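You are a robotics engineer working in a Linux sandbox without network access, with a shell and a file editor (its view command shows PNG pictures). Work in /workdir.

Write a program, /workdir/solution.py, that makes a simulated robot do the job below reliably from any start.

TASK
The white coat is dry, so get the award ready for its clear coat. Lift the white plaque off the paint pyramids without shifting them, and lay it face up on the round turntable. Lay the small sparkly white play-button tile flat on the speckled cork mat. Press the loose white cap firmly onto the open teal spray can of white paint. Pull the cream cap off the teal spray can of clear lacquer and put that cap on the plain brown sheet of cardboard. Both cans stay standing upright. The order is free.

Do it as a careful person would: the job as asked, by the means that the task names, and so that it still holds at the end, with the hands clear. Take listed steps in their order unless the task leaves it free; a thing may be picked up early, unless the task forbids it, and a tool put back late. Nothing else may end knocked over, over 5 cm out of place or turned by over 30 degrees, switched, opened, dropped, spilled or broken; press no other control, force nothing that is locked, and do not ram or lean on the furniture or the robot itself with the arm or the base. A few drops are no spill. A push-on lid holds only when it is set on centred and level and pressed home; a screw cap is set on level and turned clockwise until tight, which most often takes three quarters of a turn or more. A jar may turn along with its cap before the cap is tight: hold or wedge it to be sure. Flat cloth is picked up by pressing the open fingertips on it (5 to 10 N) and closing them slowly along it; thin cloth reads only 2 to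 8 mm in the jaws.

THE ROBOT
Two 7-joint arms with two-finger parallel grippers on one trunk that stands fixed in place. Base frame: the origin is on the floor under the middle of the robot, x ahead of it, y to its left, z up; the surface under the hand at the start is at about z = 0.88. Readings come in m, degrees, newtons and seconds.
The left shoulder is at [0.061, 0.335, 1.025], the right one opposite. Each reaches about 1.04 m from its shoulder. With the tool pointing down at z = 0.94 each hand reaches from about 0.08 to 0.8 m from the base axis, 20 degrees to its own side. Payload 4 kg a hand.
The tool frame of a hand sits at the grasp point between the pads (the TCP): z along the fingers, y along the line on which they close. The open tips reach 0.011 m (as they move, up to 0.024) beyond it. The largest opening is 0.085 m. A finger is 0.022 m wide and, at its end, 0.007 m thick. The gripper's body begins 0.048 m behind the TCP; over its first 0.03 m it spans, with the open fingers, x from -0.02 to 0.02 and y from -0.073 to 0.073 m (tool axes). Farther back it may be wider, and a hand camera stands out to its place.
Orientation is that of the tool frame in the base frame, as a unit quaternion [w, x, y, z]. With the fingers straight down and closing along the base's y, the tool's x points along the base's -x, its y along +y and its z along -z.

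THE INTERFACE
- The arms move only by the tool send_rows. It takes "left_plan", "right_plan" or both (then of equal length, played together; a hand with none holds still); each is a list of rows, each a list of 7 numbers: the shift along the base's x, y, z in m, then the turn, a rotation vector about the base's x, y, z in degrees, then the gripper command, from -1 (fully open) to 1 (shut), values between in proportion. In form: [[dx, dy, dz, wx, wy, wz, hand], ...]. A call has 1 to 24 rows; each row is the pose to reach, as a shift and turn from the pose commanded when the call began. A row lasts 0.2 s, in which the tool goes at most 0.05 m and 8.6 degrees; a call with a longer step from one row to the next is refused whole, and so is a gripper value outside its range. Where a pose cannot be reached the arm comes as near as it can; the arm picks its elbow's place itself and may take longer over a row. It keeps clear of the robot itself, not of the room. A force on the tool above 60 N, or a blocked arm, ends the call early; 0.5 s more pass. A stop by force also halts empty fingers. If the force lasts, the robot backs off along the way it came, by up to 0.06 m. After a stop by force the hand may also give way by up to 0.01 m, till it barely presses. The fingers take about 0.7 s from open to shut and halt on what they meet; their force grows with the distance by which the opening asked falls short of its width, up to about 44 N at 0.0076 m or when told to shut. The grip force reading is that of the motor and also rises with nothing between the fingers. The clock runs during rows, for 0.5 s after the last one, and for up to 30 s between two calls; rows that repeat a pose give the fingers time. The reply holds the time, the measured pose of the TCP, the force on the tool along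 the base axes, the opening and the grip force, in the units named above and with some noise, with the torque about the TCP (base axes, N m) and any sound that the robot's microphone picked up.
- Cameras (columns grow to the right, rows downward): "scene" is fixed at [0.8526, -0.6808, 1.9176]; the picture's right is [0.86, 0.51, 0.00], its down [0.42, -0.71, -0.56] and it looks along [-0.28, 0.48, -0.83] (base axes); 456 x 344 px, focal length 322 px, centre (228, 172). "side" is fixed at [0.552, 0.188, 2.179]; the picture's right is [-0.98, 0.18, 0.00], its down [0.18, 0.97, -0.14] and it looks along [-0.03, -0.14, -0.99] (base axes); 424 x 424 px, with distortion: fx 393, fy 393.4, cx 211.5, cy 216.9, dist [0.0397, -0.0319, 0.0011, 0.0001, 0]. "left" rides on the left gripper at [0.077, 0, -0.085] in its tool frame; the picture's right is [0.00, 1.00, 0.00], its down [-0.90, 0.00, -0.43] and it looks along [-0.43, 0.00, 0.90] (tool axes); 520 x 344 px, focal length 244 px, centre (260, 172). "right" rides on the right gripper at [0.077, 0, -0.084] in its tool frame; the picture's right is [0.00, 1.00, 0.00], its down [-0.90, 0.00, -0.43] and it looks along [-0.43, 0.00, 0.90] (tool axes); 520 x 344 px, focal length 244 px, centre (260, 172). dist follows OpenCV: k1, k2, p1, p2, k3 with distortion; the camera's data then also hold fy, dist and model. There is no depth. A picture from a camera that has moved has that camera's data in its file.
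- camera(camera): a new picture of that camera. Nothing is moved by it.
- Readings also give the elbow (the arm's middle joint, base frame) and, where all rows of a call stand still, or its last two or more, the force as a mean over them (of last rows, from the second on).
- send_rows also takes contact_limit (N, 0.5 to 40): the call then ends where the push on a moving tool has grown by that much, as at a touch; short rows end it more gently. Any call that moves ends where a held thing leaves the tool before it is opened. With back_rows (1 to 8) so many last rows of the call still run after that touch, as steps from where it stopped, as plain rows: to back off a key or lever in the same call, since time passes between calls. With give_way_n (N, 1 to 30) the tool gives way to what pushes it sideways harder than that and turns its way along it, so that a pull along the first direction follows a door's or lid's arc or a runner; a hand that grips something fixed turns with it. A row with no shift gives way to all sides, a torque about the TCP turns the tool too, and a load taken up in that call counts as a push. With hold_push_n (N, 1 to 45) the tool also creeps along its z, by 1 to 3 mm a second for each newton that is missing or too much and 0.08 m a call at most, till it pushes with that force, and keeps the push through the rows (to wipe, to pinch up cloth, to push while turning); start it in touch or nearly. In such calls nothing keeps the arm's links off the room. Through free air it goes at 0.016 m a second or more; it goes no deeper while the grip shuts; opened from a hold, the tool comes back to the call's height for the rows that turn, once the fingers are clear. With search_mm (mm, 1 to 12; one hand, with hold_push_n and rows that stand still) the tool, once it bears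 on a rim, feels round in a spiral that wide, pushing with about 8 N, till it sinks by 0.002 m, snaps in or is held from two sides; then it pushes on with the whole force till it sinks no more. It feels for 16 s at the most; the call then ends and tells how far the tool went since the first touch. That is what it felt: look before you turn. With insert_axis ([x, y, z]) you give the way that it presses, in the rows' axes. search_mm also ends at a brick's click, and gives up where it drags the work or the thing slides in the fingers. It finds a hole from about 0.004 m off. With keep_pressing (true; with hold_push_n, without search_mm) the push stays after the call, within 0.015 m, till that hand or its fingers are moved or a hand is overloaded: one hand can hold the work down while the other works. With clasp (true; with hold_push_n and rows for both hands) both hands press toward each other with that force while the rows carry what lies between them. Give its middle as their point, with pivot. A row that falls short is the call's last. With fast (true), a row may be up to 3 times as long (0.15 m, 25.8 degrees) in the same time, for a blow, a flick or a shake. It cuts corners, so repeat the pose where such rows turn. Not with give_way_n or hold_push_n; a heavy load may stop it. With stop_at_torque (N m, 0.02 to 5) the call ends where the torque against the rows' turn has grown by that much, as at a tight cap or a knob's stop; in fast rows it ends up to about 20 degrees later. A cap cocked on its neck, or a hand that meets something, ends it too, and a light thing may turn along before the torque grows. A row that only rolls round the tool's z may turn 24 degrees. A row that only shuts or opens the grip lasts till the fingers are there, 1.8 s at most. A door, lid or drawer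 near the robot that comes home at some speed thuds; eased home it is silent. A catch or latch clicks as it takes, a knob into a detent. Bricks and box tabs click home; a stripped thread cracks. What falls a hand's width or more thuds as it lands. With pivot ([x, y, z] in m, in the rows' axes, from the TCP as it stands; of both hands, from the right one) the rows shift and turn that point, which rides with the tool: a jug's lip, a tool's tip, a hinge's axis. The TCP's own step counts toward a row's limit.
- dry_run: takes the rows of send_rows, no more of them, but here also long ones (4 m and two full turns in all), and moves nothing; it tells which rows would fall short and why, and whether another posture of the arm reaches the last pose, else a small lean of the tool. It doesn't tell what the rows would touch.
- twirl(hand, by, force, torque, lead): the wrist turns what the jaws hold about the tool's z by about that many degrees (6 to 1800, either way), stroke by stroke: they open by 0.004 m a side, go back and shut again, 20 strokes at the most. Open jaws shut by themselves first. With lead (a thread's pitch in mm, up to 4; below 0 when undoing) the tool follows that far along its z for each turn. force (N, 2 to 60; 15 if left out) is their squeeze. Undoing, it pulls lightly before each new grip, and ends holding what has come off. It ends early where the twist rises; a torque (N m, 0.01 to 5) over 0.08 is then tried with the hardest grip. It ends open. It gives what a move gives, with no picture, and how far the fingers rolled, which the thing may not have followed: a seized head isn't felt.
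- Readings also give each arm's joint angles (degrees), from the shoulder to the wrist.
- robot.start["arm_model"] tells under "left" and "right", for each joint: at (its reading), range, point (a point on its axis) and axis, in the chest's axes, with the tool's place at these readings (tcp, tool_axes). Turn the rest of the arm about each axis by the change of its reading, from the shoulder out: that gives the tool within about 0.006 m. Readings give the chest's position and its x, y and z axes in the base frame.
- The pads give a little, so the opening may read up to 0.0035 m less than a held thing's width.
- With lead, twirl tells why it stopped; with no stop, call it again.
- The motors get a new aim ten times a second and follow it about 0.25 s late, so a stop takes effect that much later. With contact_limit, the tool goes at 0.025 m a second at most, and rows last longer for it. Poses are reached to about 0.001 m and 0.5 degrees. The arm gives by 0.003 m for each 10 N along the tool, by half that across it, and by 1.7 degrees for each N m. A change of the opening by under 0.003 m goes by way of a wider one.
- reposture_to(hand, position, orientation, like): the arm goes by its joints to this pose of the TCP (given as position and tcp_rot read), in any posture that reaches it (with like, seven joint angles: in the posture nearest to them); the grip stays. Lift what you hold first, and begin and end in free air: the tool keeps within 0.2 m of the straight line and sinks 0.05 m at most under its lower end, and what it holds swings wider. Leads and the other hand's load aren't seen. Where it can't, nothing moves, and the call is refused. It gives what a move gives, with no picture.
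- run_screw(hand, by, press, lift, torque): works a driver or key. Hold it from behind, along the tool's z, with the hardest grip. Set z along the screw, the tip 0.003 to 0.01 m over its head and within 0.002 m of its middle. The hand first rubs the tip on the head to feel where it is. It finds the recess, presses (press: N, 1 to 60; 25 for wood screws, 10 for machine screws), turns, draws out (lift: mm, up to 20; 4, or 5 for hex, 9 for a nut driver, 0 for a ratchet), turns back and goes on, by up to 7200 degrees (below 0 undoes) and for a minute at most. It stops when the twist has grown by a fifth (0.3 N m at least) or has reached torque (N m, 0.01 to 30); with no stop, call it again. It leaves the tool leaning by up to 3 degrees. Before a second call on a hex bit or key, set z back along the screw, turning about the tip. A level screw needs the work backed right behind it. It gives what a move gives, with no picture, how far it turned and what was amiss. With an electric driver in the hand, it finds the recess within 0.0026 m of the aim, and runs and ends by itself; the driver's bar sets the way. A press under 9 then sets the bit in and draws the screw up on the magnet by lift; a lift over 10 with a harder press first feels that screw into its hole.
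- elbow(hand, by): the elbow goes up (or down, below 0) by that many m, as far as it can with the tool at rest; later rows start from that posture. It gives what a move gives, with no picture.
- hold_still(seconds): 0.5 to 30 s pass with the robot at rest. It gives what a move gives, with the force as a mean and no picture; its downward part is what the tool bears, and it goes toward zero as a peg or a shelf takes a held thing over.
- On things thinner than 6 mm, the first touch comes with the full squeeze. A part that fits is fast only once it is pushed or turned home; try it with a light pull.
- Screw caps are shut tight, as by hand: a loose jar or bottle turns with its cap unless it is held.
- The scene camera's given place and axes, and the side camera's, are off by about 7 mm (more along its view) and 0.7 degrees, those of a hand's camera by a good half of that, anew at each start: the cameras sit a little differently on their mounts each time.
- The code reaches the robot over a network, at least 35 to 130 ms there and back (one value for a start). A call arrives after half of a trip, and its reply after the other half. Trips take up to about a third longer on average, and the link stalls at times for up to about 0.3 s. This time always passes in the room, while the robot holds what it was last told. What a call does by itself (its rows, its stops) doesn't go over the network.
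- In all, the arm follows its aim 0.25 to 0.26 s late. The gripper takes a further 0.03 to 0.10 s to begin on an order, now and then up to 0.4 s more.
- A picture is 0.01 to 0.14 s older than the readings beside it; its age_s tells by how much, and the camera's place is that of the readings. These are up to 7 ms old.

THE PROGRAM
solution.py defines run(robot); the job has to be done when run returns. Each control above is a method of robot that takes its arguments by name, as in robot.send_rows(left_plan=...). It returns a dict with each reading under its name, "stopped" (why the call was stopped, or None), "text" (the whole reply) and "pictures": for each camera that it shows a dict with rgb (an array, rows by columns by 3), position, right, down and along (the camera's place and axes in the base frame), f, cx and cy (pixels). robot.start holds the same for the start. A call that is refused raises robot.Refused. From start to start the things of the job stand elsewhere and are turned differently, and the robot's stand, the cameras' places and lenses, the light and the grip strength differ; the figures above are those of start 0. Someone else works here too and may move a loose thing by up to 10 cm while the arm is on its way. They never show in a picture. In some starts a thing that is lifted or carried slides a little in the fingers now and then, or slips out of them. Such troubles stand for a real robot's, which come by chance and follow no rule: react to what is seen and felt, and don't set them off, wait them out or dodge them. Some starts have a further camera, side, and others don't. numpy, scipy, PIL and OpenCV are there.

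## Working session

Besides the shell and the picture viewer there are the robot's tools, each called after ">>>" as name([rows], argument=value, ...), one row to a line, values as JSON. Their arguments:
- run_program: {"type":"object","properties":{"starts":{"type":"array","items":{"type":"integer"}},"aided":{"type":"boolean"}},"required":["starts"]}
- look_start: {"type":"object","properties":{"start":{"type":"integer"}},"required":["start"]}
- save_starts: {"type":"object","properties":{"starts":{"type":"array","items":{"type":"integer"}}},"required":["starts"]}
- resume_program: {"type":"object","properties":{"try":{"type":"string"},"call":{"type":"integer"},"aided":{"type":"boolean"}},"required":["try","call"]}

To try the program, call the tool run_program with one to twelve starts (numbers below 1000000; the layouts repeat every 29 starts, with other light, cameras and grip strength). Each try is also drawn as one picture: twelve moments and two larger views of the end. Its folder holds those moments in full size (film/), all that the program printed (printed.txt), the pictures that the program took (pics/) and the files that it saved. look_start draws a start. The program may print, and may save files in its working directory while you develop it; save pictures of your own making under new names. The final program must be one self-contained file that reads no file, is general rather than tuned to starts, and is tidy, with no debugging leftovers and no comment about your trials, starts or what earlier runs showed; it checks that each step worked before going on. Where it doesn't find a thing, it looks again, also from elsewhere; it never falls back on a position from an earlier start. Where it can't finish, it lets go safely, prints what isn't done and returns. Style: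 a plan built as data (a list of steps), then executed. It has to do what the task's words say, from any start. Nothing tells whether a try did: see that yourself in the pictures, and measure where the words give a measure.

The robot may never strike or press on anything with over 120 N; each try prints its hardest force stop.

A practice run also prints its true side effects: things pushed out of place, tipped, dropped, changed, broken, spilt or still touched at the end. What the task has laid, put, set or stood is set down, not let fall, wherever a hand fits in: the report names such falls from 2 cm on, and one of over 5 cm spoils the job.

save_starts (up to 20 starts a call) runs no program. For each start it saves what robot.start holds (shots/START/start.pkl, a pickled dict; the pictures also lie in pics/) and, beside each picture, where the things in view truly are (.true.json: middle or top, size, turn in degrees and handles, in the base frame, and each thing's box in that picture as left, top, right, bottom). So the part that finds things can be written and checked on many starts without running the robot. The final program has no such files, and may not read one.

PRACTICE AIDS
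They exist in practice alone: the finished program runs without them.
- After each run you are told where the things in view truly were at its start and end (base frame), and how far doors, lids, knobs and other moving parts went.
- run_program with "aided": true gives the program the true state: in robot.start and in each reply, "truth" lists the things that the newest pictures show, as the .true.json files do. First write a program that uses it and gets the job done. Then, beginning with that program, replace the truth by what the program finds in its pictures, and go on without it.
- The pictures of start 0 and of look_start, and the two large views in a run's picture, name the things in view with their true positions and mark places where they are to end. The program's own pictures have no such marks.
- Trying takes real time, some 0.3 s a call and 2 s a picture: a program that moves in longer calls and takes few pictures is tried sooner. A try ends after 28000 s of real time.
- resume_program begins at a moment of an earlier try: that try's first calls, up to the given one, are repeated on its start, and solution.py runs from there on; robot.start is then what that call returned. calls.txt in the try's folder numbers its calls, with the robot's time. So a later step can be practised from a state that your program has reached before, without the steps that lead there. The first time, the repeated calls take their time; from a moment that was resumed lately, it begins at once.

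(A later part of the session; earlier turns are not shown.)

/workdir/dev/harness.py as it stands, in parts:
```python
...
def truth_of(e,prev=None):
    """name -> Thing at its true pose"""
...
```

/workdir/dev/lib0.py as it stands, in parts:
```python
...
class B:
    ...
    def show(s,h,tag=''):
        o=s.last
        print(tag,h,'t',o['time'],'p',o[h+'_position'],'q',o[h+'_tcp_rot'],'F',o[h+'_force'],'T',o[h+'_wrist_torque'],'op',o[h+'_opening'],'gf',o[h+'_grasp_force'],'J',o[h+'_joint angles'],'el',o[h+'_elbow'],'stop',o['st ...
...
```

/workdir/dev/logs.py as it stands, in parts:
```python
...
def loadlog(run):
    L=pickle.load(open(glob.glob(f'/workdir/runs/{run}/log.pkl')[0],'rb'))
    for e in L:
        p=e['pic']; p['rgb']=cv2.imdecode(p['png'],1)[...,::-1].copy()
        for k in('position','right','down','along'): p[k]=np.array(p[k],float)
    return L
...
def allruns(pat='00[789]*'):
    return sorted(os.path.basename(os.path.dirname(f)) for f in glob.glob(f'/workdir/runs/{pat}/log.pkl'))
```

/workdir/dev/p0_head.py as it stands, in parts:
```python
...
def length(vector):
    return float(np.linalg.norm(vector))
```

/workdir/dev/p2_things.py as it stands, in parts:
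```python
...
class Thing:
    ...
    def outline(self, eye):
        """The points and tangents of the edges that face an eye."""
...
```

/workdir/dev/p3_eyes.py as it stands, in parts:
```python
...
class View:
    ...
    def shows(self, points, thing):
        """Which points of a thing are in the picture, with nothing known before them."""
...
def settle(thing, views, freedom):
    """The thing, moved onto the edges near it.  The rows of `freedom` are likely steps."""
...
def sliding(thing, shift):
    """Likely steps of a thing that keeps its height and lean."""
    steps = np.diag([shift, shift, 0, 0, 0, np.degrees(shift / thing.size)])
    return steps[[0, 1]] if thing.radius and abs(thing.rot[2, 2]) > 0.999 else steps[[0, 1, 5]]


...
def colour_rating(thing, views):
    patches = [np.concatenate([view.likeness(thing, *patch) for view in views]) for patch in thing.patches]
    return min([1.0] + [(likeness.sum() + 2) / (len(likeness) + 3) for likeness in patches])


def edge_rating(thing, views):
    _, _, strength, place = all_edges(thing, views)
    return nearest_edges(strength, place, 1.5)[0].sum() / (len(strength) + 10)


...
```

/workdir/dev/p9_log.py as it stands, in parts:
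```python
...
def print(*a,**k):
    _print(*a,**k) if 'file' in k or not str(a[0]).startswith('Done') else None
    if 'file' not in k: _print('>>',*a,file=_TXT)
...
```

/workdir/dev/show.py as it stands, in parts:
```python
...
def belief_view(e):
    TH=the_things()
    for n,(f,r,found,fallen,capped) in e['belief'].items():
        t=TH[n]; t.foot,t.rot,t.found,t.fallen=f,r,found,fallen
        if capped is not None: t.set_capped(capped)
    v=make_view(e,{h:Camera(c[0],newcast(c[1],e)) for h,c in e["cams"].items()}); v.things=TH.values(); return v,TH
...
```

```bash
cd /workdir/runs; cat > ../dev/brief.sh <<'EOF'
# brief.sh RUN FROM TO : compact trace
sed -n "$2,$3p" /workdir/runs/$1/trace.txt | grep -v "^ *[0-9.]* . \(set_opening<let_go\|go<trim\|go<take\|go<close_in\|go<set_down\)" | sed -e 's/F\[[^]]*\] //' -e 's/ need [0-9.]*//' -e 's/^\(#[0-9]*\) camera \([lr]\)[a-z]* \([a-z_]*\)[a-z_<]* /\1 \2 \3 /' -e 's/\(<[a-z_]*<[a-z_]*<[a-z_]*\)<[a-z_<]*/\1/' | cut -c1-${4:-170}
EOF
sh ../dev/brief.sh 011_start1 42 150
```

```text
#15 l look_in_hand white cap [white cap [0.387, 0.25, 0.934]->[0.437, 0.298, 0.943] yaw -165.0 tilt 90]
   = look_in_hand OK [0.45 0.38] moved 0.7 white cap mid [0.4343, 0.2989, 0.9436] yaw 15 lean 90.3 err -2.7,0.9,0.6 truetilt 90
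  74.1 L feel<set_down<put_aside<_staged n14 p[0.4383, 0.2957, 0.9135] h-75 t-40 op0.0652 J[175, -46, 130, 96, 50, 96, 11]  stopped in row 8 (left hand): the force on the
  76.7 L go<let_go<set_down<put_aside n3 p[0.4447, 0.2698, 0.9443] h-75 t-40 op0.085 J[175, -49, 121, 90, 52, 105, 9]  
  77.6 L go<let_go<set_down<put_aside n2 p[0.4509, 0.246, 0.9753] h-75 t-40 op0.085 J[175, -54, 109, 84, 55, 117, 5]  
>> Trouble: the left hand did not get where it was sent.
  82.9 L go<travel<choose<approach n20 p[0.4241, 0.3006, 1.0603] h-1 t8 op0.085 J[109, -21, 82, 103, 25, 73, -30]  
  83.7 L go<travel<choose<approach n1 p[0.4231, 0.3, 1.0254] h-2 t8 op0.085 J[112, -22, 87, 108, 27, 67, -32]  
#16 l look white cap [white cap [0.437, 0.298, 0.943]->[0.441, 0.3, 0.913] yaw -165.0 tilt 90]
   = look OK [0.55] moved 4.7 white cap mid [0.4394, 0.2987, 0.9135] yaw 15 lean 90.2 err -1.6,-1.3,0.5 truetilt 90
#17 l look white cap
   = look OK [0.47] moved 0.6 white cap mid [0.439, 0.2984, 0.9135] yaw 16 lean 90.2 err -2.0,-1.6,0.5 truetilt 90
  89.2 L feel<take<press_cap_on n9 p[0.4411, 0.2984, 0.9236] h-2 t8 op0.085 J[129, -29, 106, 118, 39, 51, -42]  
  91.9 L set_opening<take<press_cap_on n2 p[0.4384, 0.298, 0.9244] h-2 t8 op0.0688 J[129, -28, 106, 118, 39, 51, -42]  
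  93.8 L set_opening<take<press_cap_on n2 p[0.4385, 0.298, 0.9244] h-2 t8 op0.0507 J[129, -28, 106, 118, 39, 51, -42]  
  95.2 L set_opening<take<press_cap_on n2 p[0.4385, 0.298, 0.9245] h-2 t8 op0.0846 J[129, -28, 106, 118, 39, 51, -42]  
 100.3 L go<travel<choose<approach n10 p[0.4262, 0.3052, 1.0233] h-32 t8 op0.0846 J[113, -34, 79, 107, 35, 72, -9]  
#18 l look white cap [white cap [0.441, 0.3, 0.913]->[0.443, 0.321, 0.913] yaw -175.0 tilt 90]
   = look OK [0.52 0.25 0.25] moved 23.1 white cap mid [0.441, 0.3214, 0.9135] yaw -175 lean 90.2 err -2.0,0.4,0.5 truetilt 90
 104.2 L go<travel<choose<approach n10 p[0.4277, 0.3206, 1.0238] h-6 t8 op0.0846 J[109, -25, 85, 108, 30, 68, -27]  
#19 l look white cap
   = look OK [0.52] moved 0.9 white cap mid [0.441, 0.3206, 0.9135] yaw -175 lean 90.2 err -2.0,-0.4,0.5 truetilt 90
#20 l look white cap
   = look OK [0.47] moved 0.3 white cap mid [0.4409, 0.3203, 0.9135] yaw -175 lean 90.2 err -2.1,-0.7,0.5 truetilt 90
 109.8 L feel<take<press_cap_on n9 p[0.4393, 0.319, 0.9237] h-6 t8 op0.0846 J[123, -30, 103, 118, 41, 52, -36]  
 112.5 L set_opening<take<press_cap_on n2 p[0.4416, 0.3202, 0.9238] h-6 t8 op0.0687 J[124, -31, 103, 118, 41, 52, -35]  
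 114.4 L set_opening<take<press_cap_on n2 p[0.4416, 0.3202, 0.9237] h-6 t8 op0.0501 J[124, -31, 103, 118, 41, 52, -35]  
 115.8 L set_opening<take<press_cap_on n2 p[0.4416, 0.3202, 0.9237] h-6 t8 op0.0853 J[124, -31, 103, 118, 41, 52, -35]  
 120.9 L go<travel<choose<approach n10 p[0.4288, 0.3151, 1.0242] h24 t8 op0.0853 J[116, -15, 98, 107, 22, 65, -49]  
#21 l look white cap [white cap [0.443, 0.321, 0.913]->[0.444, 0.339, 0.912] yaw 176.0 tilt 90]
   = look OK [0.57 0.24 0.22] moved 17.6 white cap mid [0.4441, 0.3376, 0.9135] yaw -4 lean 90.2 err 0.1,-1.4,1.5 truetilt 90
 124.7 L go<travel<choose<approach n10 p[0.4295, 0.3384, 1.0234] h4 t8 op0.0853 J[107, -22, 88, 108, 27, 66, -31]  
#22 l look white cap
   = look OK [0.55] moved 0.4 white cap mid [0.4437, 0.3375, 0.9135] yaw -4 lean 90.2 err -0.3,-1.5,1.5 truetilt 90
#23 l look white cap
   = look OK [0.50] moved 0.4 white cap mid [0.4438, 0.3371, 0.9135] yaw -5 lean 90.2 err -0.2,-1.9,1.5 truetilt 90
 131.3 L feel<take<press_cap_on n9 p[0.4443, 0.3376, 0.9244] h4 t8 op0.0853 J[123, -29, 107, 117, 39, 51, -41]  
 133.3 L set_opening<take<press_cap_on n2 p[0.4444, 0.3377, 0.9247] h4 t8 op0.0694 J[123, -29, 107, 117, 39, 51, -41]  
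 135.2 L set_opening<take<press_cap_on n2 p[0.4442, 0.3379, 0.9238] h4 t8 op0.0492 J[123, -29, 107, 118, 39, 51, -41]  
 136.5 L set_opening<take<press_cap_on n2 p[0.4442, 0.3379, 0.9239] h4 t8 op0.0852 J[123, -29, 107, 118, 39, 51, -41]  
>> Trouble: the left hand gets no hold of the white cap.
 140.1 L go<travel<choose<approach n1 p[0.4334, 0.3362, 1.0235] h4 t8 op0.0852 J[109, -22, 90, 107, 27, 66, -31]  
#24 l look white cap [white cap [0.444, 0.339, 0.912]->[0.44, 0.361, 0.913] yaw -176.0 tilt 90]
   = look OK [0.54 0.27 0.27] moved 23.3 white cap mid [0.4384, 0.3597, 0.9135] yaw 5 lean 90.2 err -1.6,-1.3,0.5 truetilt 90
 142.8 L go<travel<choose<approach n1 p[0.4276, 0.3589, 1.024] h7 t8 op0.0852 J[104, -21, 88, 108, 27, 66, -31]  
#25 l look white cap
   = look OK [0.59] moved 0.3 white cap mid [0.4382, 0.3599, 0.9135] yaw 4 lean 90.2 err -1.8,-1.1,0.5 truetilt 90
#26 l look white cap
   = look OK [0.54] moved 0.2 white cap mid [0.4382, 0.3598, 0.9135] yaw 5 lean 90.2 err -1.8,-1.2,0.5 truetilt 90
 148.8 L feel<take<press_cap_on n9 p[0.4383, 0.3607, 0.9236] h7 t8 op0.0852 J[119, -28, 106, 118, 39, 51, -41]  
 150.9 L set_opening<take<press_cap_on n2 p[0.4383, 0.3608, 0.9239] h7 t8 op0.0691 J[119, -28, 106, 118, 39, 51, -41]  
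 152.8 L set_opening<take<press_cap_on n2 p[0.4385, 0.3604, 0.9236] h7 t8 op0.0499 J[119, -28, 106, 118, 39, 50, -41]  
 154.3 L set_opening<take<press_cap_on n2 p[0.4385, 0.3604, 0.9236] h7 t8 op0.0854 J[119, -28, 106, 118, 39, 50, -41]  
 159.3 L go<travel<choose<approach n10 p[0.4275, 0.3636, 1.0213] h-22 t8 op0.0854 J[104, -33, 81, 107, 34, 71, -9]  
#27 l look white cap [white cap [0.44, 0.361, 0.913]->[0.435, 0.378, 0.915] yaw 173.0 tilt 99]
   = look FAIL [0.24] moved 0.0 white cap mid [0.4382, 0.3598, 0.9135] yaw 5 lean 90.2 err 3.2,-18.2,-1.5 truetilt 99
 162.5 L go<travel<overlook<find n6 p[0.3746, 0.4079, 1.1708] h-36 t15 op0.0854 J[85, -39, 53, 91, 30, 95, 8]  
#28 l find white cap
 164.7 L go<travel<overlook<find n7 p[0.3118, 0.3516, 1.1524] h4 t25 op0.0854 J[54, -33, 21, 111, 27, 80, -37]  
#29 l find white cap
 166.9 L go<travel<overlook<find n7 p[0.3833, 0.3063, 1.1693] h44 t15 op0.0854 J[43, -6, 23, 91, 15, 87, -63]  
#30 l find white cap
   = search OK [0.56 0.32 0.27] moved 14.4 white cap mid [0.4342, 0.3735, 0.9135] yaw 6 lean 90.2 err -0.8,-4.5,-1.5 truetilt 99
 172.4 L go<travel<choose<approach n10 p[0.4221, 0.3727, 1.0247] h10 t8 op0.0854 J[32, 3, 42, 108, -2, 61, 0]  
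#31 l look white cap
   = look OK [0.46] moved 0.5 white cap mid [0.4347, 0.3734, 0.9135] yaw 8 lean 90.2 err -0.3,-4.6,-1.5 truetilt 99
#32 l look white cap
   = look OK [0.42] moved 0.5 white cap mid [0.4343, 0.3731, 0.9135] yaw 8 lean 90.2 err -0.7,-4.9,-1.5 truetilt 99
 178.8 L feel<take<press_cap_on n9 p[0.4349, 0.374, 0.9241] h10 t8 op0.0854 J[29, 15, 44, 118, -16, 43, 14]  
 180.7 L set_opening<take<press_cap_on n2 p[0.4349, 0.3737, 0.9245] h10 t8 op0.0692 J[29, 15, 44, 118, -16, 43, 14]  
 182.1 L set_opening<take<press_cap_on n2 p[0.4349, 0.3737, 0.9245] h10 t8 op0.0501 J[29, 15, 44, 118, -16, 43, 14]  
 183.5 L set_opening<take<press_cap_on n2 p[0.4349, 0.3737, 0.9245] h10 t8 op0.0852 J[29, 15, 44, 118, -16, 43, 14]  
 189.0 L go<travel<choose<approach n10 p[0.4223, 0.3785, 1.0218] h-20 t8 op0.0852 J[34, 5, 50, 107, -10, 62, 40]  
#33 l look white cap [white cap [0.435, 0.378, 0.915]->[0.429, 0.389, 0.916] yaw 165.0 tilt 104]
   = look OK [0.35] moved 10.8 white cap mid [0.4284, 0.3822, 0.9135] yaw 7 lean 90.2 err -0.6,-6.8,-2.5 truetilt 104
#34 l look white cap
   = look OK [0.35] moved 0.6 white cap mid [0.4281, 0.3827, 0.9135] yaw 8 lean 90.2 err -0.9,-6.3,-2.5 truetilt 104
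```

```bash
cd /workdir/runs; grep -n ">>\|= search\|FAIL\|dry" 011_start1/trace.txt | sed -n 4,60p | cut -c1-200
```

```text
122:   = look FAIL [0.24] need 0.32 moved 0.0 white cap mid [0.4382, 0.3598, 0.9135] yaw 5 lean 90.2 err 3.2,-18.2,-1.5 truetilt 99
129:   = search OK [0.56 0.32 0.27] need 0.43 moved 14.4 white cap mid [0.4342, 0.3735, 0.9135] yaw 6 lean 90.2 err -0.8,-4.5,-1.5 truetilt 99
158:>> Trouble: the left hand gets no hold of the white cap.
161:   = look FAIL [0.24] need 0.32 moved 0.0 white cap mid [0.4281, 0.3827, 0.9135] yaw 8 lean 90.2 err -4.9,-11.3,-3.5 truetilt 104
168:   = search FAIL [0.40 0.31 0.25] need 0.43 moved 0.0 white cap mid [0.4281, 0.3827, 0.9135] yaw 8 lean 90.2 err -4.9,-11.3,-3.5 truetilt 104
185:   = search OK [0.56 0.55 0.40] need 0.43 moved 372.4 white cap mid [0.5675, 0.0374, 0.9135] yaw 89 lean 90.2 err 134.5,-356.6,-3.5 truetilt 104
186:>> Trouble: the left hand finds no way to where it is needed.
188:>> Trouble: the left hand finds no way to where it is needed.
189:>> Trouble: the left hand finds no way to where it is needed.
190:>> Trouble: the left hand finds no way to where it is needed.
229:   = look FAIL [0.30] need 0.32 moved 0.0 mat mid [0.4102, 0.5017, 0.8825] yaw 2 lean 0.0 err -2.8,-7.3,0.5 truetilt 0
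236:   = search FAIL [0.22 0.15 0.13] need 0.43 moved 0.0 mat mid [0.4102, 0.5017, 0.8825] yaw 2 lean 0.0 err -2.8,-7.3,0.5 truetilt 0
245:   = search FAIL [0.22 0.16] need 0.43 moved 0.0 mat mid [0.4102, 0.5017, 0.8825] yaw 2 lean 0.0 err -2.8,-7.3,0.5 truetilt 0
254:   = search FAIL [0.24 0.16] need 0.43 moved 0.0 mat mid [0.4102, 0.5017, 0.8825] yaw 2 lean 0.0 err -2.8,-7.3,0.5 truetilt 0
255:>> Trouble: the mat is not to be found.
263:   = search FAIL [0.25 0.15 0.13] need 0.43 moved 0.0 mat mid [0.4102, 0.5017, 0.8825] yaw 2 lean 0.0 err -2.8,-7.3,0.5 truetilt 0
272:   = search FAIL [0.25] need 0.43 moved 0.0 mat mid [0.4102, 0.5017, 0.8825] yaw 2 lean 0.0 err -2.8,-7.3,0.5 truetilt 0
281:   = search FAIL [0.26 0.13] need 0.43 moved 0.0 mat mid [0.4102, 0.5017, 0.8825] yaw 2 lean 0.0 err -2.8,-7.3,0.5 truetilt 0
282:>> Trouble: the mat is not to be found.
301:   = search OK [0.52 0.36 0.29] need 0.43 moved 6.9 mat mid [0.4117, 0.5084, 0.8825] yaw 3 lean 0.0 err -1.3,-0.6,0.5 truetilt 0
330:>> Trouble: the right hand finds no way to where it is needed.
331:>> Trouble: the right hand finds no way to where it is needed.
332:>> Trouble: the right hand finds no way to where it is needed.
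333:>> Trouble: the right hand finds no way to where it is needed.
334:>> Trouble: the right hand finds no way to where it is needed.
335:>> Trouble: the right hand finds no way to where it is needed.
336:   dry can_follow<route<travel<choose<approach<take left hand would fall short: row 8 (row 8: joint 3 at its end (1 is at the shoulder); short by 0.095 m and 20.0 degrees; another posture of the a
337:   dry can_follow<route<travel<choose<approach<take left hand would fall short: row 10 (row 10: joint 3 at its end (1 is at the shoulder); short by 0.095 m and 20.0 degrees; another posture of the
418:>> NOT DONE: press the white cap onto the can of white paint
419:>> Done: lay the tile on the cork mat
420:>> NOT DONE: lay the plaque on the turntable
421:>> Done: pull the cream cap off the can of lacquer
422:>> Done: put the cream cap on the cardboard
423:>> Done: leave the can of lacquer standing in its place
```

```bash
cd /workdir/runs; n=$(grep -n "finds no way" 011_start13/trace.txt | head -1 | cut -d: -f1); sh ../dev/brief.sh 011_start13 $((n-5)) $((n+95))
```

```text
  89.0 L set_opening<take<_staged n2 p[0.3888, 0.2487, 0.9128] h44 t-40 op0.0691 J[-38, 49, -55, 96, 6, 76, -59]  
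  90.7 L set_opening<take<_staged n2 p[0.3886, 0.2487, 0.9131] h44 t-40 op0.0643 J[-38, 49, -55, 96, 6, 75, -59]  
  92.0 L go<lift<_staged n4 p[0.3885, 0.2486, 0.9421] h44 t-40 op0.0636 J[-39, 46, -56, 94, 4, 79, -59]  
#19 l look_in_hand white cap [white cap [0.39, 0.251, 0.913]->[0.39, 0.25, 0.94] yaw -42.0 tilt 92]
   = look_in_hand OK [0.61 0.57] moved 1.9 white cap mid [0.3896, 0.2469, 0.9406] yaw -47 lean 90.1 err -0.4,-3.1,0.6 truetilt 92
>> Trouble: the left hand finds no way to where it is needed.
  99.5 L go<travel<bring_beside<press_cap_on n20 p[0.6341, 0.2839, 1.1302] h37 t22 op0.0635 J[-10, 32, -48, 60, 44, 88, -67]  
 101.2 L go<travel<bring_beside<press_cap_on n6 p[0.7211, 0.2236, 1.1227] h35 t50 op0.0635 J[7, 36, -37, 69, 72, 75, -88]  
#20 l look_in_hand white cap [white cap [0.39, 0.25, 0.94]->[0.717, 0.221, 1.129] yaw -114.0 tilt 13]
   = look_in_hand OK [0.52 0.50] moved 11.5 white cap mid [0.7165, 0.2182, 1.1302] yaw -10 lean 0.4 err -0.5,-2.8,1.2 truetilt 13
#21 l look white can
   = look FAIL [0.00] moved 0.0 white can mid [0.7188, 0.2199, 0.983] yaw 0 lean 0.0 err -0.2,-1.1,13.0 truetilt 0
 106.6 L go<travel<overlook<find n19 p[0.6676, 0.2786, 1.1693] h-50 t15 op0.0635 J[-15, 47, -69, 28, 42, 105, 31]  
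#22 l find white can [white cap [0.717, 0.221, 1.128]->[0.667, 0.279, 1.177] yaw 171.0 tilt 48]
 109.7 L go<travel<overlook<find n11 p[0.5289, 0.2535, 1.1099] h-10 t40 op0.0635 J[-79, 13, -100, 109, 32, 36, -26]  
#23 l find white can [white cap [0.667, 0.279, 1.177]->[0.525, 0.254, 1.116] yaw -158.0 tilt 23]
 113.1 L go<travel<overlook<find n11 p[0.6501, 0.1808, 1.1696] h30 t15 op0.0635 J[9, 42, -45, 29, 45, 106, -56]  
#24 l find white can [white cap [0.525, 0.254, 1.116]->[0.65, 0.18, 1.177] yaw -109.0 tilt 48]
   = search OK [0.65 0.09 0.07] moved 1.0 white can mid [0.7183, 0.219, 0.983] yaw 0 lean 0.0 err -0.7,-2.0,13.0 truetilt 0
 117.0 L go<travel<bring_beside<press_cap_on n11 p[0.7296, 0.2249, 1.1128] h20 t50 op0.0635 J[0, 31, -38, 80, 71, 57, -81]  
#25 l look_in_hand white cap [white cap [0.65, 0.18, 1.177]->[0.725, 0.223, 1.119] yaw -129.0 tilt 13]
   = look_in_hand OK [0.54 0.53] moved 0.8 white cap mid [0.7235, 0.2206, 1.121] yaw -25 lean 0.5 err -1.5,-2.4,2.0 truetilt 13
#26 l look white can
   = look FAIL [0.00] moved 0.0 white can mid [0.7183, 0.219, 0.983] yaw 0 lean 0.0 err -0.7,-2.0,13.0 truetilt 0
 122.2 L go<travel<overlook<find n17 p[0.6678, 0.2793, 1.169] h-50 t15 op0.0635 J[-14, 47, -68, 28, 42, 105, 31]  
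#27 l find white can [white cap [0.725, 0.223, 1.12]->[0.667, 0.28, 1.177] yaw 171.0 tilt 48]
 125.4 L go<travel<overlook<find n11 p[0.5271, 0.2531, 1.11] h-10 t40 op0.0635 J[-81, 12, -101, 109, 28, 35, -24]  
#28 l find white can [white cap [0.667, 0.28, 1.177]->[0.523, 0.254, 1.117] yaw -158.0 tilt 23]
 128.9 L go<travel<overlook<find n11 p[0.649, 0.1796, 1.1705] h30 t15 op0.0635 J[9, 42, -44, 29, 45, 106, -56]  
#29 l find white can [white cap [0.523, 0.254, 1.117]->[0.648, 0.179, 1.178] yaw -109.0 tilt 48]
   = search OK [0.63 0.07 0.06] moved 0.1 white can mid [0.7183, 0.2189, 0.983] yaw 0 lean 0.0 err -0.7,-2.1,13.0 truetilt 0
 132.9 L go<travel<bring_beside<press_cap_on n11 p[0.7288, 0.2251, 1.1117] h20 t50 op0.0635 J[-1, 31, -40, 80, 71, 57, -80]  
#30 l look_in_hand white cap [white cap [0.648, 0.179, 1.178]->[0.724, 0.224, 1.118] yaw -130.0 tilt 13]
   = look_in_hand OK [0.54 0.51] moved 0.9 white cap mid [0.7232, 0.2211, 1.1192] yaw -25 lean 0.5 err -0.8,-2.9,1.2 truetilt 13
#31 l look white can
   = look FAIL [0.00] moved 0.0 white can mid [0.7183, 0.2189, 0.983] yaw 0 lean 0.0 err -0.7,-2.1,13.0 truetilt 0
 137.8 L go<travel<overlook<find n17 p[0.668, 0.2786, 1.1696] h-50 t15 op0.0635 J[-14, 47, -69, 27, 43, 105, 31]  
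#32 l find white can [white cap [0.724, 0.224, 1.118]->[0.667, 0.279, 1.177] yaw 171.0 tilt 48]
 140.9 L go<travel<overlook<find n11 p[0.5276, 0.2528, 1.109] h-10 t40 op0.0635 J[-80, 13, -101, 110, 30, 35, -24]  
#33 l find white can [white cap [0.667, 0.279, 1.177]->[0.524, 0.254, 1.115] yaw -158.0 tilt 23]
 144.5 L go<travel<overlook<find n11 p[0.6495, 0.1791, 1.1691] h30 t15 op0.0635 J[8, 42, -45, 29, 45, 106, -56]  
#34 l find white can [white cap [0.524, 0.254, 1.115]->[0.649, 0.179, 1.177] yaw -110.0 tilt 48]
   = search OK [0.64 0.08 0.06] moved 0.0 white can mid [0.7182, 0.2189, 0.983] yaw 0 lean 0.0 err -0.8,-2.1,13.0 truetilt 0
 149.2 L go<travel<bring_beside<press_cap_on n13 p[0.7292, 0.2237, 1.1138] h20 t50 op0.0635 J[-2, 31, -42, 80, 72, 58, -81]  
#35 l look_in_hand white cap [white cap [0.649, 0.179, 1.177]->[0.724, 0.222, 1.12] yaw -129.0 tilt 13]
   = look_in_hand OK [0.54 0.52] moved 0.8 white cap mid [0.723, 0.2193, 1.1216] yaw -25 lean 0.2 err -1.0,-2.7,1.6 truetilt 13
#36 l look white can
   = look FAIL [0.00] moved 0.0 white can mid [0.7182, 0.2189, 0.983] yaw 0 lean 0.0 err -0.8,-2.1,13.0 truetilt 0
 154.4 L go<travel<overlook<find n17 p[0.668, 0.2779, 1.1703] h-50 t15 op0.0635 J[-14, 47, -70, 27, 44, 106, 31]  
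#37 l find white can [white cap [0.724, 0.222, 1.12]->[0.667, 0.278, 1.177] yaw 171.0 tilt 48]
 157.6 L go<travel<overlook<find n11 p[0.5277, 0.2527, 1.1096] h-10 t40 op0.0628 J[-79, 14, -101, 109, 32, 36, -27]  
#38 l find white can [white cap [0.667, 0.278, 1.177]->[0.521, 0.253, 1.117] yaw -157.0 tilt 27]
 161.0 L go<travel<overlook<find n11 p[0.6488, 0.1805, 1.1691] h30 t15 op0.0628 J[8, 42, -45, 30, 45, 105, -57]  
#39 l find white can [white cap [0.521, 0.253, 1.117]->[0.646, 0.179, 1.179] yaw -107.0 tilt 52]
   = search OK [0.65 0.07 0.06] moved 0.2 white can mid [0.7181, 0.2188, 0.983] yaw 0 lean 0.0 err -0.9,-2.2,13.0 truetilt 0
>> Trouble: the cap cannot be brought to the white can.
 164.7 L go<travel<bring_beside<press_cap_on n7 p[0.6571, 0.1991, 1.1135] h20 t50 op0.0628 J[0, 24, -43, 90, 71, 60, -89]  
#40 l look_in_hand white cap [white cap [0.646, 0.179, 1.179]->[0.65, 0.196, 1.12] yaw -129.0 tilt 17]
   = look_in_hand OK [0.49 0.48] moved 2.2 white cap mid [0.649, 0.1936, 1.1211] yaw -25 lean 0.5 err -1.0,-2.4,1.1 truetilt 17
#41 l look white can
   = look OK [0.44] moved 0.6 white can mid [0.7181, 0.2183, 0.983] yaw 0 lean 0.0 err -0.9,-2.7,13.0 truetilt 0
 167.7 L go<press_home<press_cap_on n5 p[0.7257, 0.2224, 1.114] h20 t50 op0.0628 J[-2, 31, -42, 80, 72, 58, -82]  
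#42 l look_in_hand white cap [white cap [0.65, 0.196, 1.12]->[0.719, 0.22, 1.12] yaw -129.0 tilt 17]
   = look_in_hand OK [0.50 0.51] moved 0.6 white cap mid [0.717, 0.2173, 1.1219] yaw -26 lean 7.7 err -2.0,-2.7,1.9 truetilt 17
 169.1 L go<press_home<press_cap_on n2 p[0.7263, 0.2229, 1.0846] h20 t58 op0.0628 J[1, 31, -36, 91, 87, 54, -100]  
#43 l look_in_hand white cap [white cap [0.719, 0.22, 1.12]->[0.716, 0.219, 1.088] yaw -129.0 tilt 13]
   = look_in_hand OK [0.56 0.50] moved 4.5 white cap mid [0.7128, 0.2157, 1.0924] yaw -25 lean 0.3 err -3.2,-3.3,4.4 truetilt 13
 175.6 L feel<press_home<press_cap_on n21 p[0.7331, 0.227, 1.0626] h20 t60 op0.0628 J[3, 33, -33, 94, 94, 53, -108]  stopped in row 18 (left hand): the force on the tool 
 176.8 L go<is_fast<press_home<press_cap_on n3 p[0.7328, 0.2271, 1.0667] h20 t60 op0.0628 J[3, 33, -33, 93, 93, 53, -107]  
 178.0 L push<is_fast<press_home<press_cap_on n0 p[0.7328, 0.227, 1.0669] h20 t60 op0.0628 J[3, 33, -33, 93, 93, 53, -107]  
 178.0 R push<is_fast<press_home<press_cap_on n0 p[0.3012, -0.5997, 1.2109] h-45 t15 op0.0851 J[-2, -6, 40, 82, 4, 87, 0]  
 179.0 L go<is_fast<press_home<press_cap_on n2 p[0.7331, 0.2282, 1.0633] h20 t60 op0.0628 J[3, 33, -33, 94, 94, 53, -108]  
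 181.2 L go<lift<press_cap_on n8 p[0.7334, 0.2277, 1.1219] h20 t60 op0.0628 J[2, 29, -35, 88, 85, 54, -96]  
#44 l look_in_hand white cap [white cap [0.716, 0.219, 1.088]->[0.723, 0.224, 1.125] yaw -129.0 tilt 10]
   = look_in_hand OK [0.51 0.45] moved 1.1 white cap mid [0.7202, 0.2208, 1.1283] yaw -25 lean 1.9 err -2.8,-3.2,3.3 truetilt 10
 187.1 L go<travel<carry<put_aside n20 p[0.6665, 0.3591, 0.9305] h20 t58 op0.0628 J[-11, 37, -29, 120, 129, 50, -143]  
 188.7 L go<travel<carry<put_aside n5 p[0.7331, 0.4376, 0.9288] h20 t58 op0.0628 J[-20, 41, -27, 108, 134, 38, -136]  
#45 l look_in_hand white cap [white cap [0.723, 0.224, 1.125]->[0.723, 0.434, 0.933] yaw -129.0 tilt 12]
   = look_in_hand OK [0.60 0.54] moved 1.2 white cap mid [0.721, 0.4308, 0.935] yaw -25 lean 0.2 err -2.0,-3.2,2.0 truetilt 12
 192.4 L feel<set_down<put_aside<press_cap_on n14 p[0.7318, 0.437, 0.9074] h20 t58 op0.0628 J[-20, 44, -27, 109, 138, 40, -140]  stopped in row 5 (left hand): the force o
 194.8 L go<let_go<set_down<put_aside n3 p[0.7003, 0.4255, 0.9285] h20 t58 op0.0848 J[-20, 39, -28, 115, 136, 42, -140]  
 195.8 L go<let_go<set_down<put_aside n2 p[0.6516, 0.4086, 0.9606] h20 t58 op0.0848 J[-21, 31, -31, 122, 132, 42, -141]  
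#46 l look white cap [white cap [0.723, 0.434, 0.933]->[0.722, 0.433, 0.905] yaw -130.0 tilt 0]
   = look OK [0.56] moved 1.6 white cap mid [0.7208, 0.4311, 0.9054] yaw -25 lean 0.0 err -1.2,-1.9,0.4 truetilt 0
>> Trouble: the white cap does not snap on.
 199.8 L go<travel<choose<approach n5 p[0.6806, 0.4267, 1.0077] h8 t24 op0.0848 J[-36, 37, -49, 78, 39, 54, -26]  
#47 l look white cap
   = look OK [0.58] moved 0.3 white cap mid [0.7211, 0.431, 0.9054] yaw -25 lean 0.0 err -0.9,-2.0,0.4 truetilt 0
#48 l look white cap
   = look OK [0.55] moved 0.3 white cap mid [0.7213, 0.4312, 0.9054] yaw -25 lean 0.0 err -0.7,-1.8,0.4 truetilt 0
 206.6 L feel<take<press_cap_on n9 p[0.7215, 0.4314, 0.9163] h8 t24 op0.0848 J[-31, 46, -42, 78, 44, 45, -30]  
 208.5 L set_opening<take<press_cap_on n2 p[0.7214, 0.4314, 0.9164] h8 t24 op0.0686 J[-31, 46, -42, 78, 44, 45, -30]  
 210.2 L set_opening<take<press_cap_on n2 p[0.7214, 0.4314, 0.9165] h8 t24 op0.065 J[-31, 46, -42, 78, 44, 45, -30]  
```

```bash
cd /workdir/dev; sh brief.sh 011_start1 205 240; export OMP_NUM_THREADS=1; python3 show.py 3 011_start1:36,37,38,52,53,54
```

```text
 276.6 L go<travel<choose<approach n1 p[0.3677, 0.1745, 0.9975] h-79 t0 op0.0852 J[21, 8, -5, 106, 0, 64, 52]  
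#49 l look tile [tile [0.374, 0.151, 0.883]->[0.374, 0.053, 0.883] yaw 99.0 tilt 0]
   = look OK [0.63 0.22 0.20] moved 98.4 tile mid [0.3716, 0.0524, 0.8828] yaw 99 lean 0.0 err -2.4,-0.6,-0.2 truetilt 0
 279.8 L go<travel<choose<approach n10 p[0.3698, 0.075, 0.9975] h-81 t-0 op0.0852 J[30, 16, -11, 97, 3, 67, 37]  
#50 l look tile
   = look OK [0.69] moved 0.1 tile mid [0.3715, 0.0523, 0.8828] yaw 99 lean 0.0 err -2.5,-0.7,-0.2 truetilt 0
#51 l look tile
   = look OK [0.68] moved 0.4 tile mid [0.3717, 0.052, 0.8828] yaw 99 lean 0.0 err -2.3,-1.0,-0.2 truetilt 0
 284.9 L feel<take<lay_tile n9 p[0.3677, 0.0756, 0.8979] h-81 t-0 op0.0852 J[32, 23, -9, 107, 4, 49, 36]  
 286.8 L set_opening<take<lay_tile n2 p[0.3679, 0.0756, 0.8982] h-81 t-0 op0.069 J[32, 23, -9, 107, 4, 49, 36]  
 288.2 L set_opening<take<lay_tile n2 p[0.3678, 0.0756, 0.8987] h-81 t-0 op0.0652 J[32, 23, -9, 107, 4, 49, 36]  
 289.6 L go<lift<lay_tile n4 p[0.3686, 0.0751, 0.9285] h-81 t-0 op0.0652 J[32, 20, -9, 105, 4, 54, 37]  
#52 l look_in_hand tile [tile [0.374, 0.053, 0.883]->[0.373, 0.051, 0.913] yaw 100.0 tilt 0]
   = look_in_hand OK [0.61 0.56] moved 2.1 tile mid [0.3707, 0.0506, 0.9124] yaw 99 lean 0.0 err -2.3,-0.4,-0.6 truetilt 0
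 295.4 L go<travel<carry<lay n20 p[0.3904, 0.3744, 0.9345] h-70 t-0 op0.0652 J[-3, 11, 5, 116, -1, 52, 79]  
 296.9 L go<travel<carry<lay n5 p[0.4026, 0.5242, 0.9327] h-65 t0 op0.0652 J[-19, 19, 13, 106, -5, 55, 99]  
#53 l look_in_hand tile [tile [0.373, 0.051, 0.913]->[0.413, 0.502, 0.918] yaw 116.0 tilt 0] [white cap [0.433, 0.394, 0.917]->[0.474, 0.527, 0.918] yaw 100.0 tilt 90]
   = look_in_hand OK [0.65 0.59] moved 0.5 tile mid [0.4115, 0.5015, 0.917] yaw 115 lean 0.2 err -1.5,-0.5,-1.0 truetilt 0
#54 l look mat [white cap [0.474, 0.527, 0.918]->[0.473, 0.531, 0.917] yaw 100.0 tilt 90]
   = look FAIL [0.30] moved 0.0 mat mid [0.4102, 0.5017, 0.8825] yaw 2 lean 0.0 err -2.8,-7.3,0.5 truetilt 0
 303.1 L go<travel<overlook<find n19 p[0.3355, 0.521, 1.1695] h-14 t15 op0.0652 J[-24, -4, 20, 89, -11, 86, 59]  
#55 l find mat [tile [0.413, 0.502, 0.918]->[0.362, 0.514, 1.161] yaw 166.0 tilt 15] [white cap [0.473, 0.531, 0.917]->[0.473, 0.536, 0.918] yaw -80.0 tilt 90]
 305.9 L go<travel<overlook<find n10 p[0.296, 0.4455, 1.153] h25 t25 op0.0652 J[-32, -25, -2, 110, -3, 70, 5]  
#56 l find mat [tile [0.362, 0.514, 1.161]->[0.322, 0.458, 1.149] yaw -154.0 tilt 25]
 308.7 L go<travel<overlook<find n10 p[0.3795, 0.4302, 1.1693] h65 t15 op0.0652 J[-42, -3, -33, 88, 10, 86, -56]  
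#57 l find mat [tile [0.322, 0.458, 1.149]->[0.391, 0.455, 1.161] yaw -114.0 tilt 15]
   = search FAIL [0.22 0.15 0.13] moved 0.0 mat mid [0.4102, 0.5017, 0.8825] yaw 2 lean 0.0 err -2.8,-7.3,0.5 truetilt 0
 314.0 R go<tour<find<look n18 p[0.4206, -0.2483, 1.1995] h95 t8 op0.0851 J[41, 9, 45, 71, -14, 103, 95]  
#58 r tour mat
 316.9 R go<tour<find<look n11 p[0.4205, -0.1973, 1.2492] h10 t22 op0.0851 J[53, -5, 25, 78, 9, 85, -17]  
#59 r tour mat
011_start1 36 white cap [ 0.06 -0.01  4.85 -4.8 ] 8 [-0.05  0.    5.45 -5.15] cast [-0.01  0.01]
011_start1 37 white cap [ 0.06 -0.01  4.85 -4.8 ] 7 [-0.04  0.    5.52 -5.05] cast [-0.01  0.01]
011_start1 38 white cap [ 0.06 -0.01  4.85 -4.8 ] 8 [-0.04  0.    5.35 -5.16] cast [-0.01  0.01]
011_start1 52 tile (-0.03, -0.01, 5.3, -3.7) 25 [ 0.01 -0.01  5.34 -3.62] cast [-0.01  0.01]
011_start1 53 tile (-0.03, -0.01, 5.3, -3.7) 25 [-0.06 -0.01  4.94 -3.73] cast [-0.01  0.01]
011_start1 54 mat (0.5, -0.065, 4.9, -4.2) 15 [ 0.41 -0.04  4.78 -4.63] cast [-0.01  0.01]
```

View /workdir/dev/m.png

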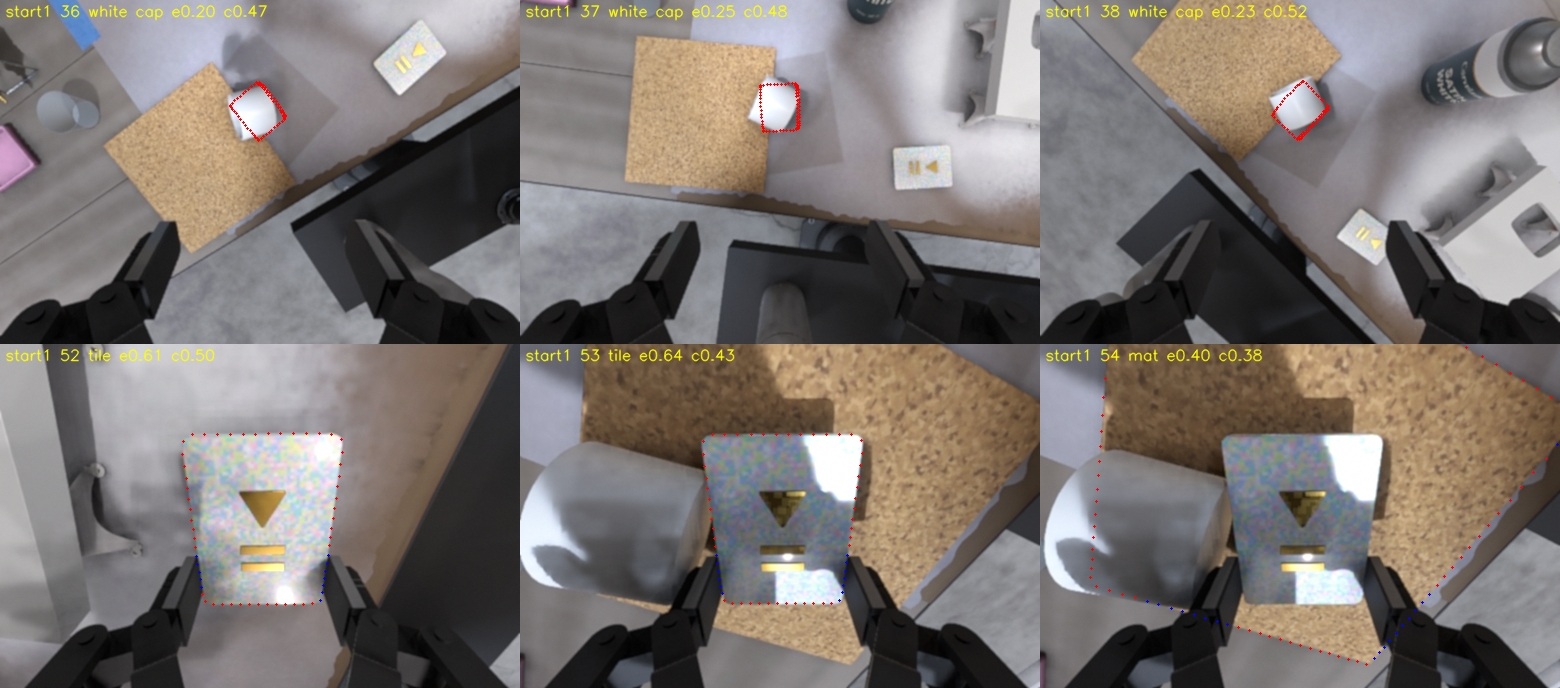

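```bash
cd /workdir/dev; export OMP_NUM_THREADS=1; python3 show.py 3 011_start1:55,56,57; cat > t11.py <<'EOF'
from show import *
import collections
cv2.setNumThreads(1)
D=collections.defaultdict(list); SP=[(0.14,0.04,0.6,0.6),(0.15,0.04,0.7,0.9),(0.17,0.045,0.8,1.0)]
import show
for r in allruns(sys.argv[1]):
    L=loadlog(r)
    for i,e in enumerate(L[:60:2]):
        if 'belief' not in e or 'in_hand' in e['who']: continue
        v,TH=belief_view(e); T=truth_of(e)
        for n,t in TH.items():
            if n not in T or not t.found or length((T[n].foot-t.foot)[:2])>0.005: continue
            o=t.outline(v.eye)[0]
            if not len(o) or v.shows(o,t).mean()<0.4: continue
            row=[edge_rating(settle(t,[v],sliding(t,0.002)),[v])]
            for sp in SP: show.COLOUR_SPREAD=sp; row.append(colour_rating(t,[v]))
            D[n].append(row)
for k,a in sorted(D.items()):
    a=np.array(a); print(k.ljust(12),len(a),'min',a.min(0).round(2),'p5',np.percentile(a,5,0).round(2),'med',np.median(a,0).round(2))
EOF
python3 t11.py '01[01]*'
```

```text
011_start1 55 mat (0.5, -0.065, 4.9, -4.2) 7 [ 0.42 -0.04  5.04 -4.5 ] cast [-0.01  0.01]
011_start1 56 mat (0.5, -0.065, 4.9, -4.2) 8 [ 0.38 -0.04  5.13 -4.75] cast [-0.01  0.01]
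011_start1 57 mat (0.5, -0.065, 4.9, -4.2) 9 [ 0.38 -0.04  5.12 -4.67] cast [-0.01  0.01]
cardboard    64 min [0.48 0.65 0.67 0.67] p5 [0.53 0.67 0.7  0.74] med [0.65 0.78 0.81 0.84]
cream cap    27 min [0.54 0.48 0.51 0.57] p5 [0.56 0.54 0.59 0.62] med [0.64 0.67 0.67 0.67]
lacquer can  78 min [0.15 0.3  0.39 0.46] p5 [0.54 0.4  0.49 0.55] med [0.64 0.6  0.66 0.67]
mat          68 min [0.51 0.46 0.54 0.6 ] p5 [0.53 0.49 0.57 0.62] med [0.62 0.64 0.69 0.74]
plaque       81 min [0.61 0.67 0.67 0.67] p5 [0.62 0.69 0.71 0.72] med [0.7  0.83 0.87 0.88]
tile         109 min [0.56 0.32 0.41 0.46] p5 [0.6  0.43 0.47 0.51] med [0.73 0.61 0.67 0.71]
turntable    46 min [0.55 0.41 0.46 0.52] p5 [0.57 0.67 0.67 0.67] med [0.66 0.67 0.67 0.67]
white can    35 min [0.5  0.39 0.43 0.48] p5 [0.55 0.46 0.5  0.54] med [0.64 0.67 0.67 0.67]
white cap    51 min [0.27 0.33 0.43 0.5 ] p5 [0.52 0.44 0.53 0.58] med [0.61 0.67 0.67 0.67]
```

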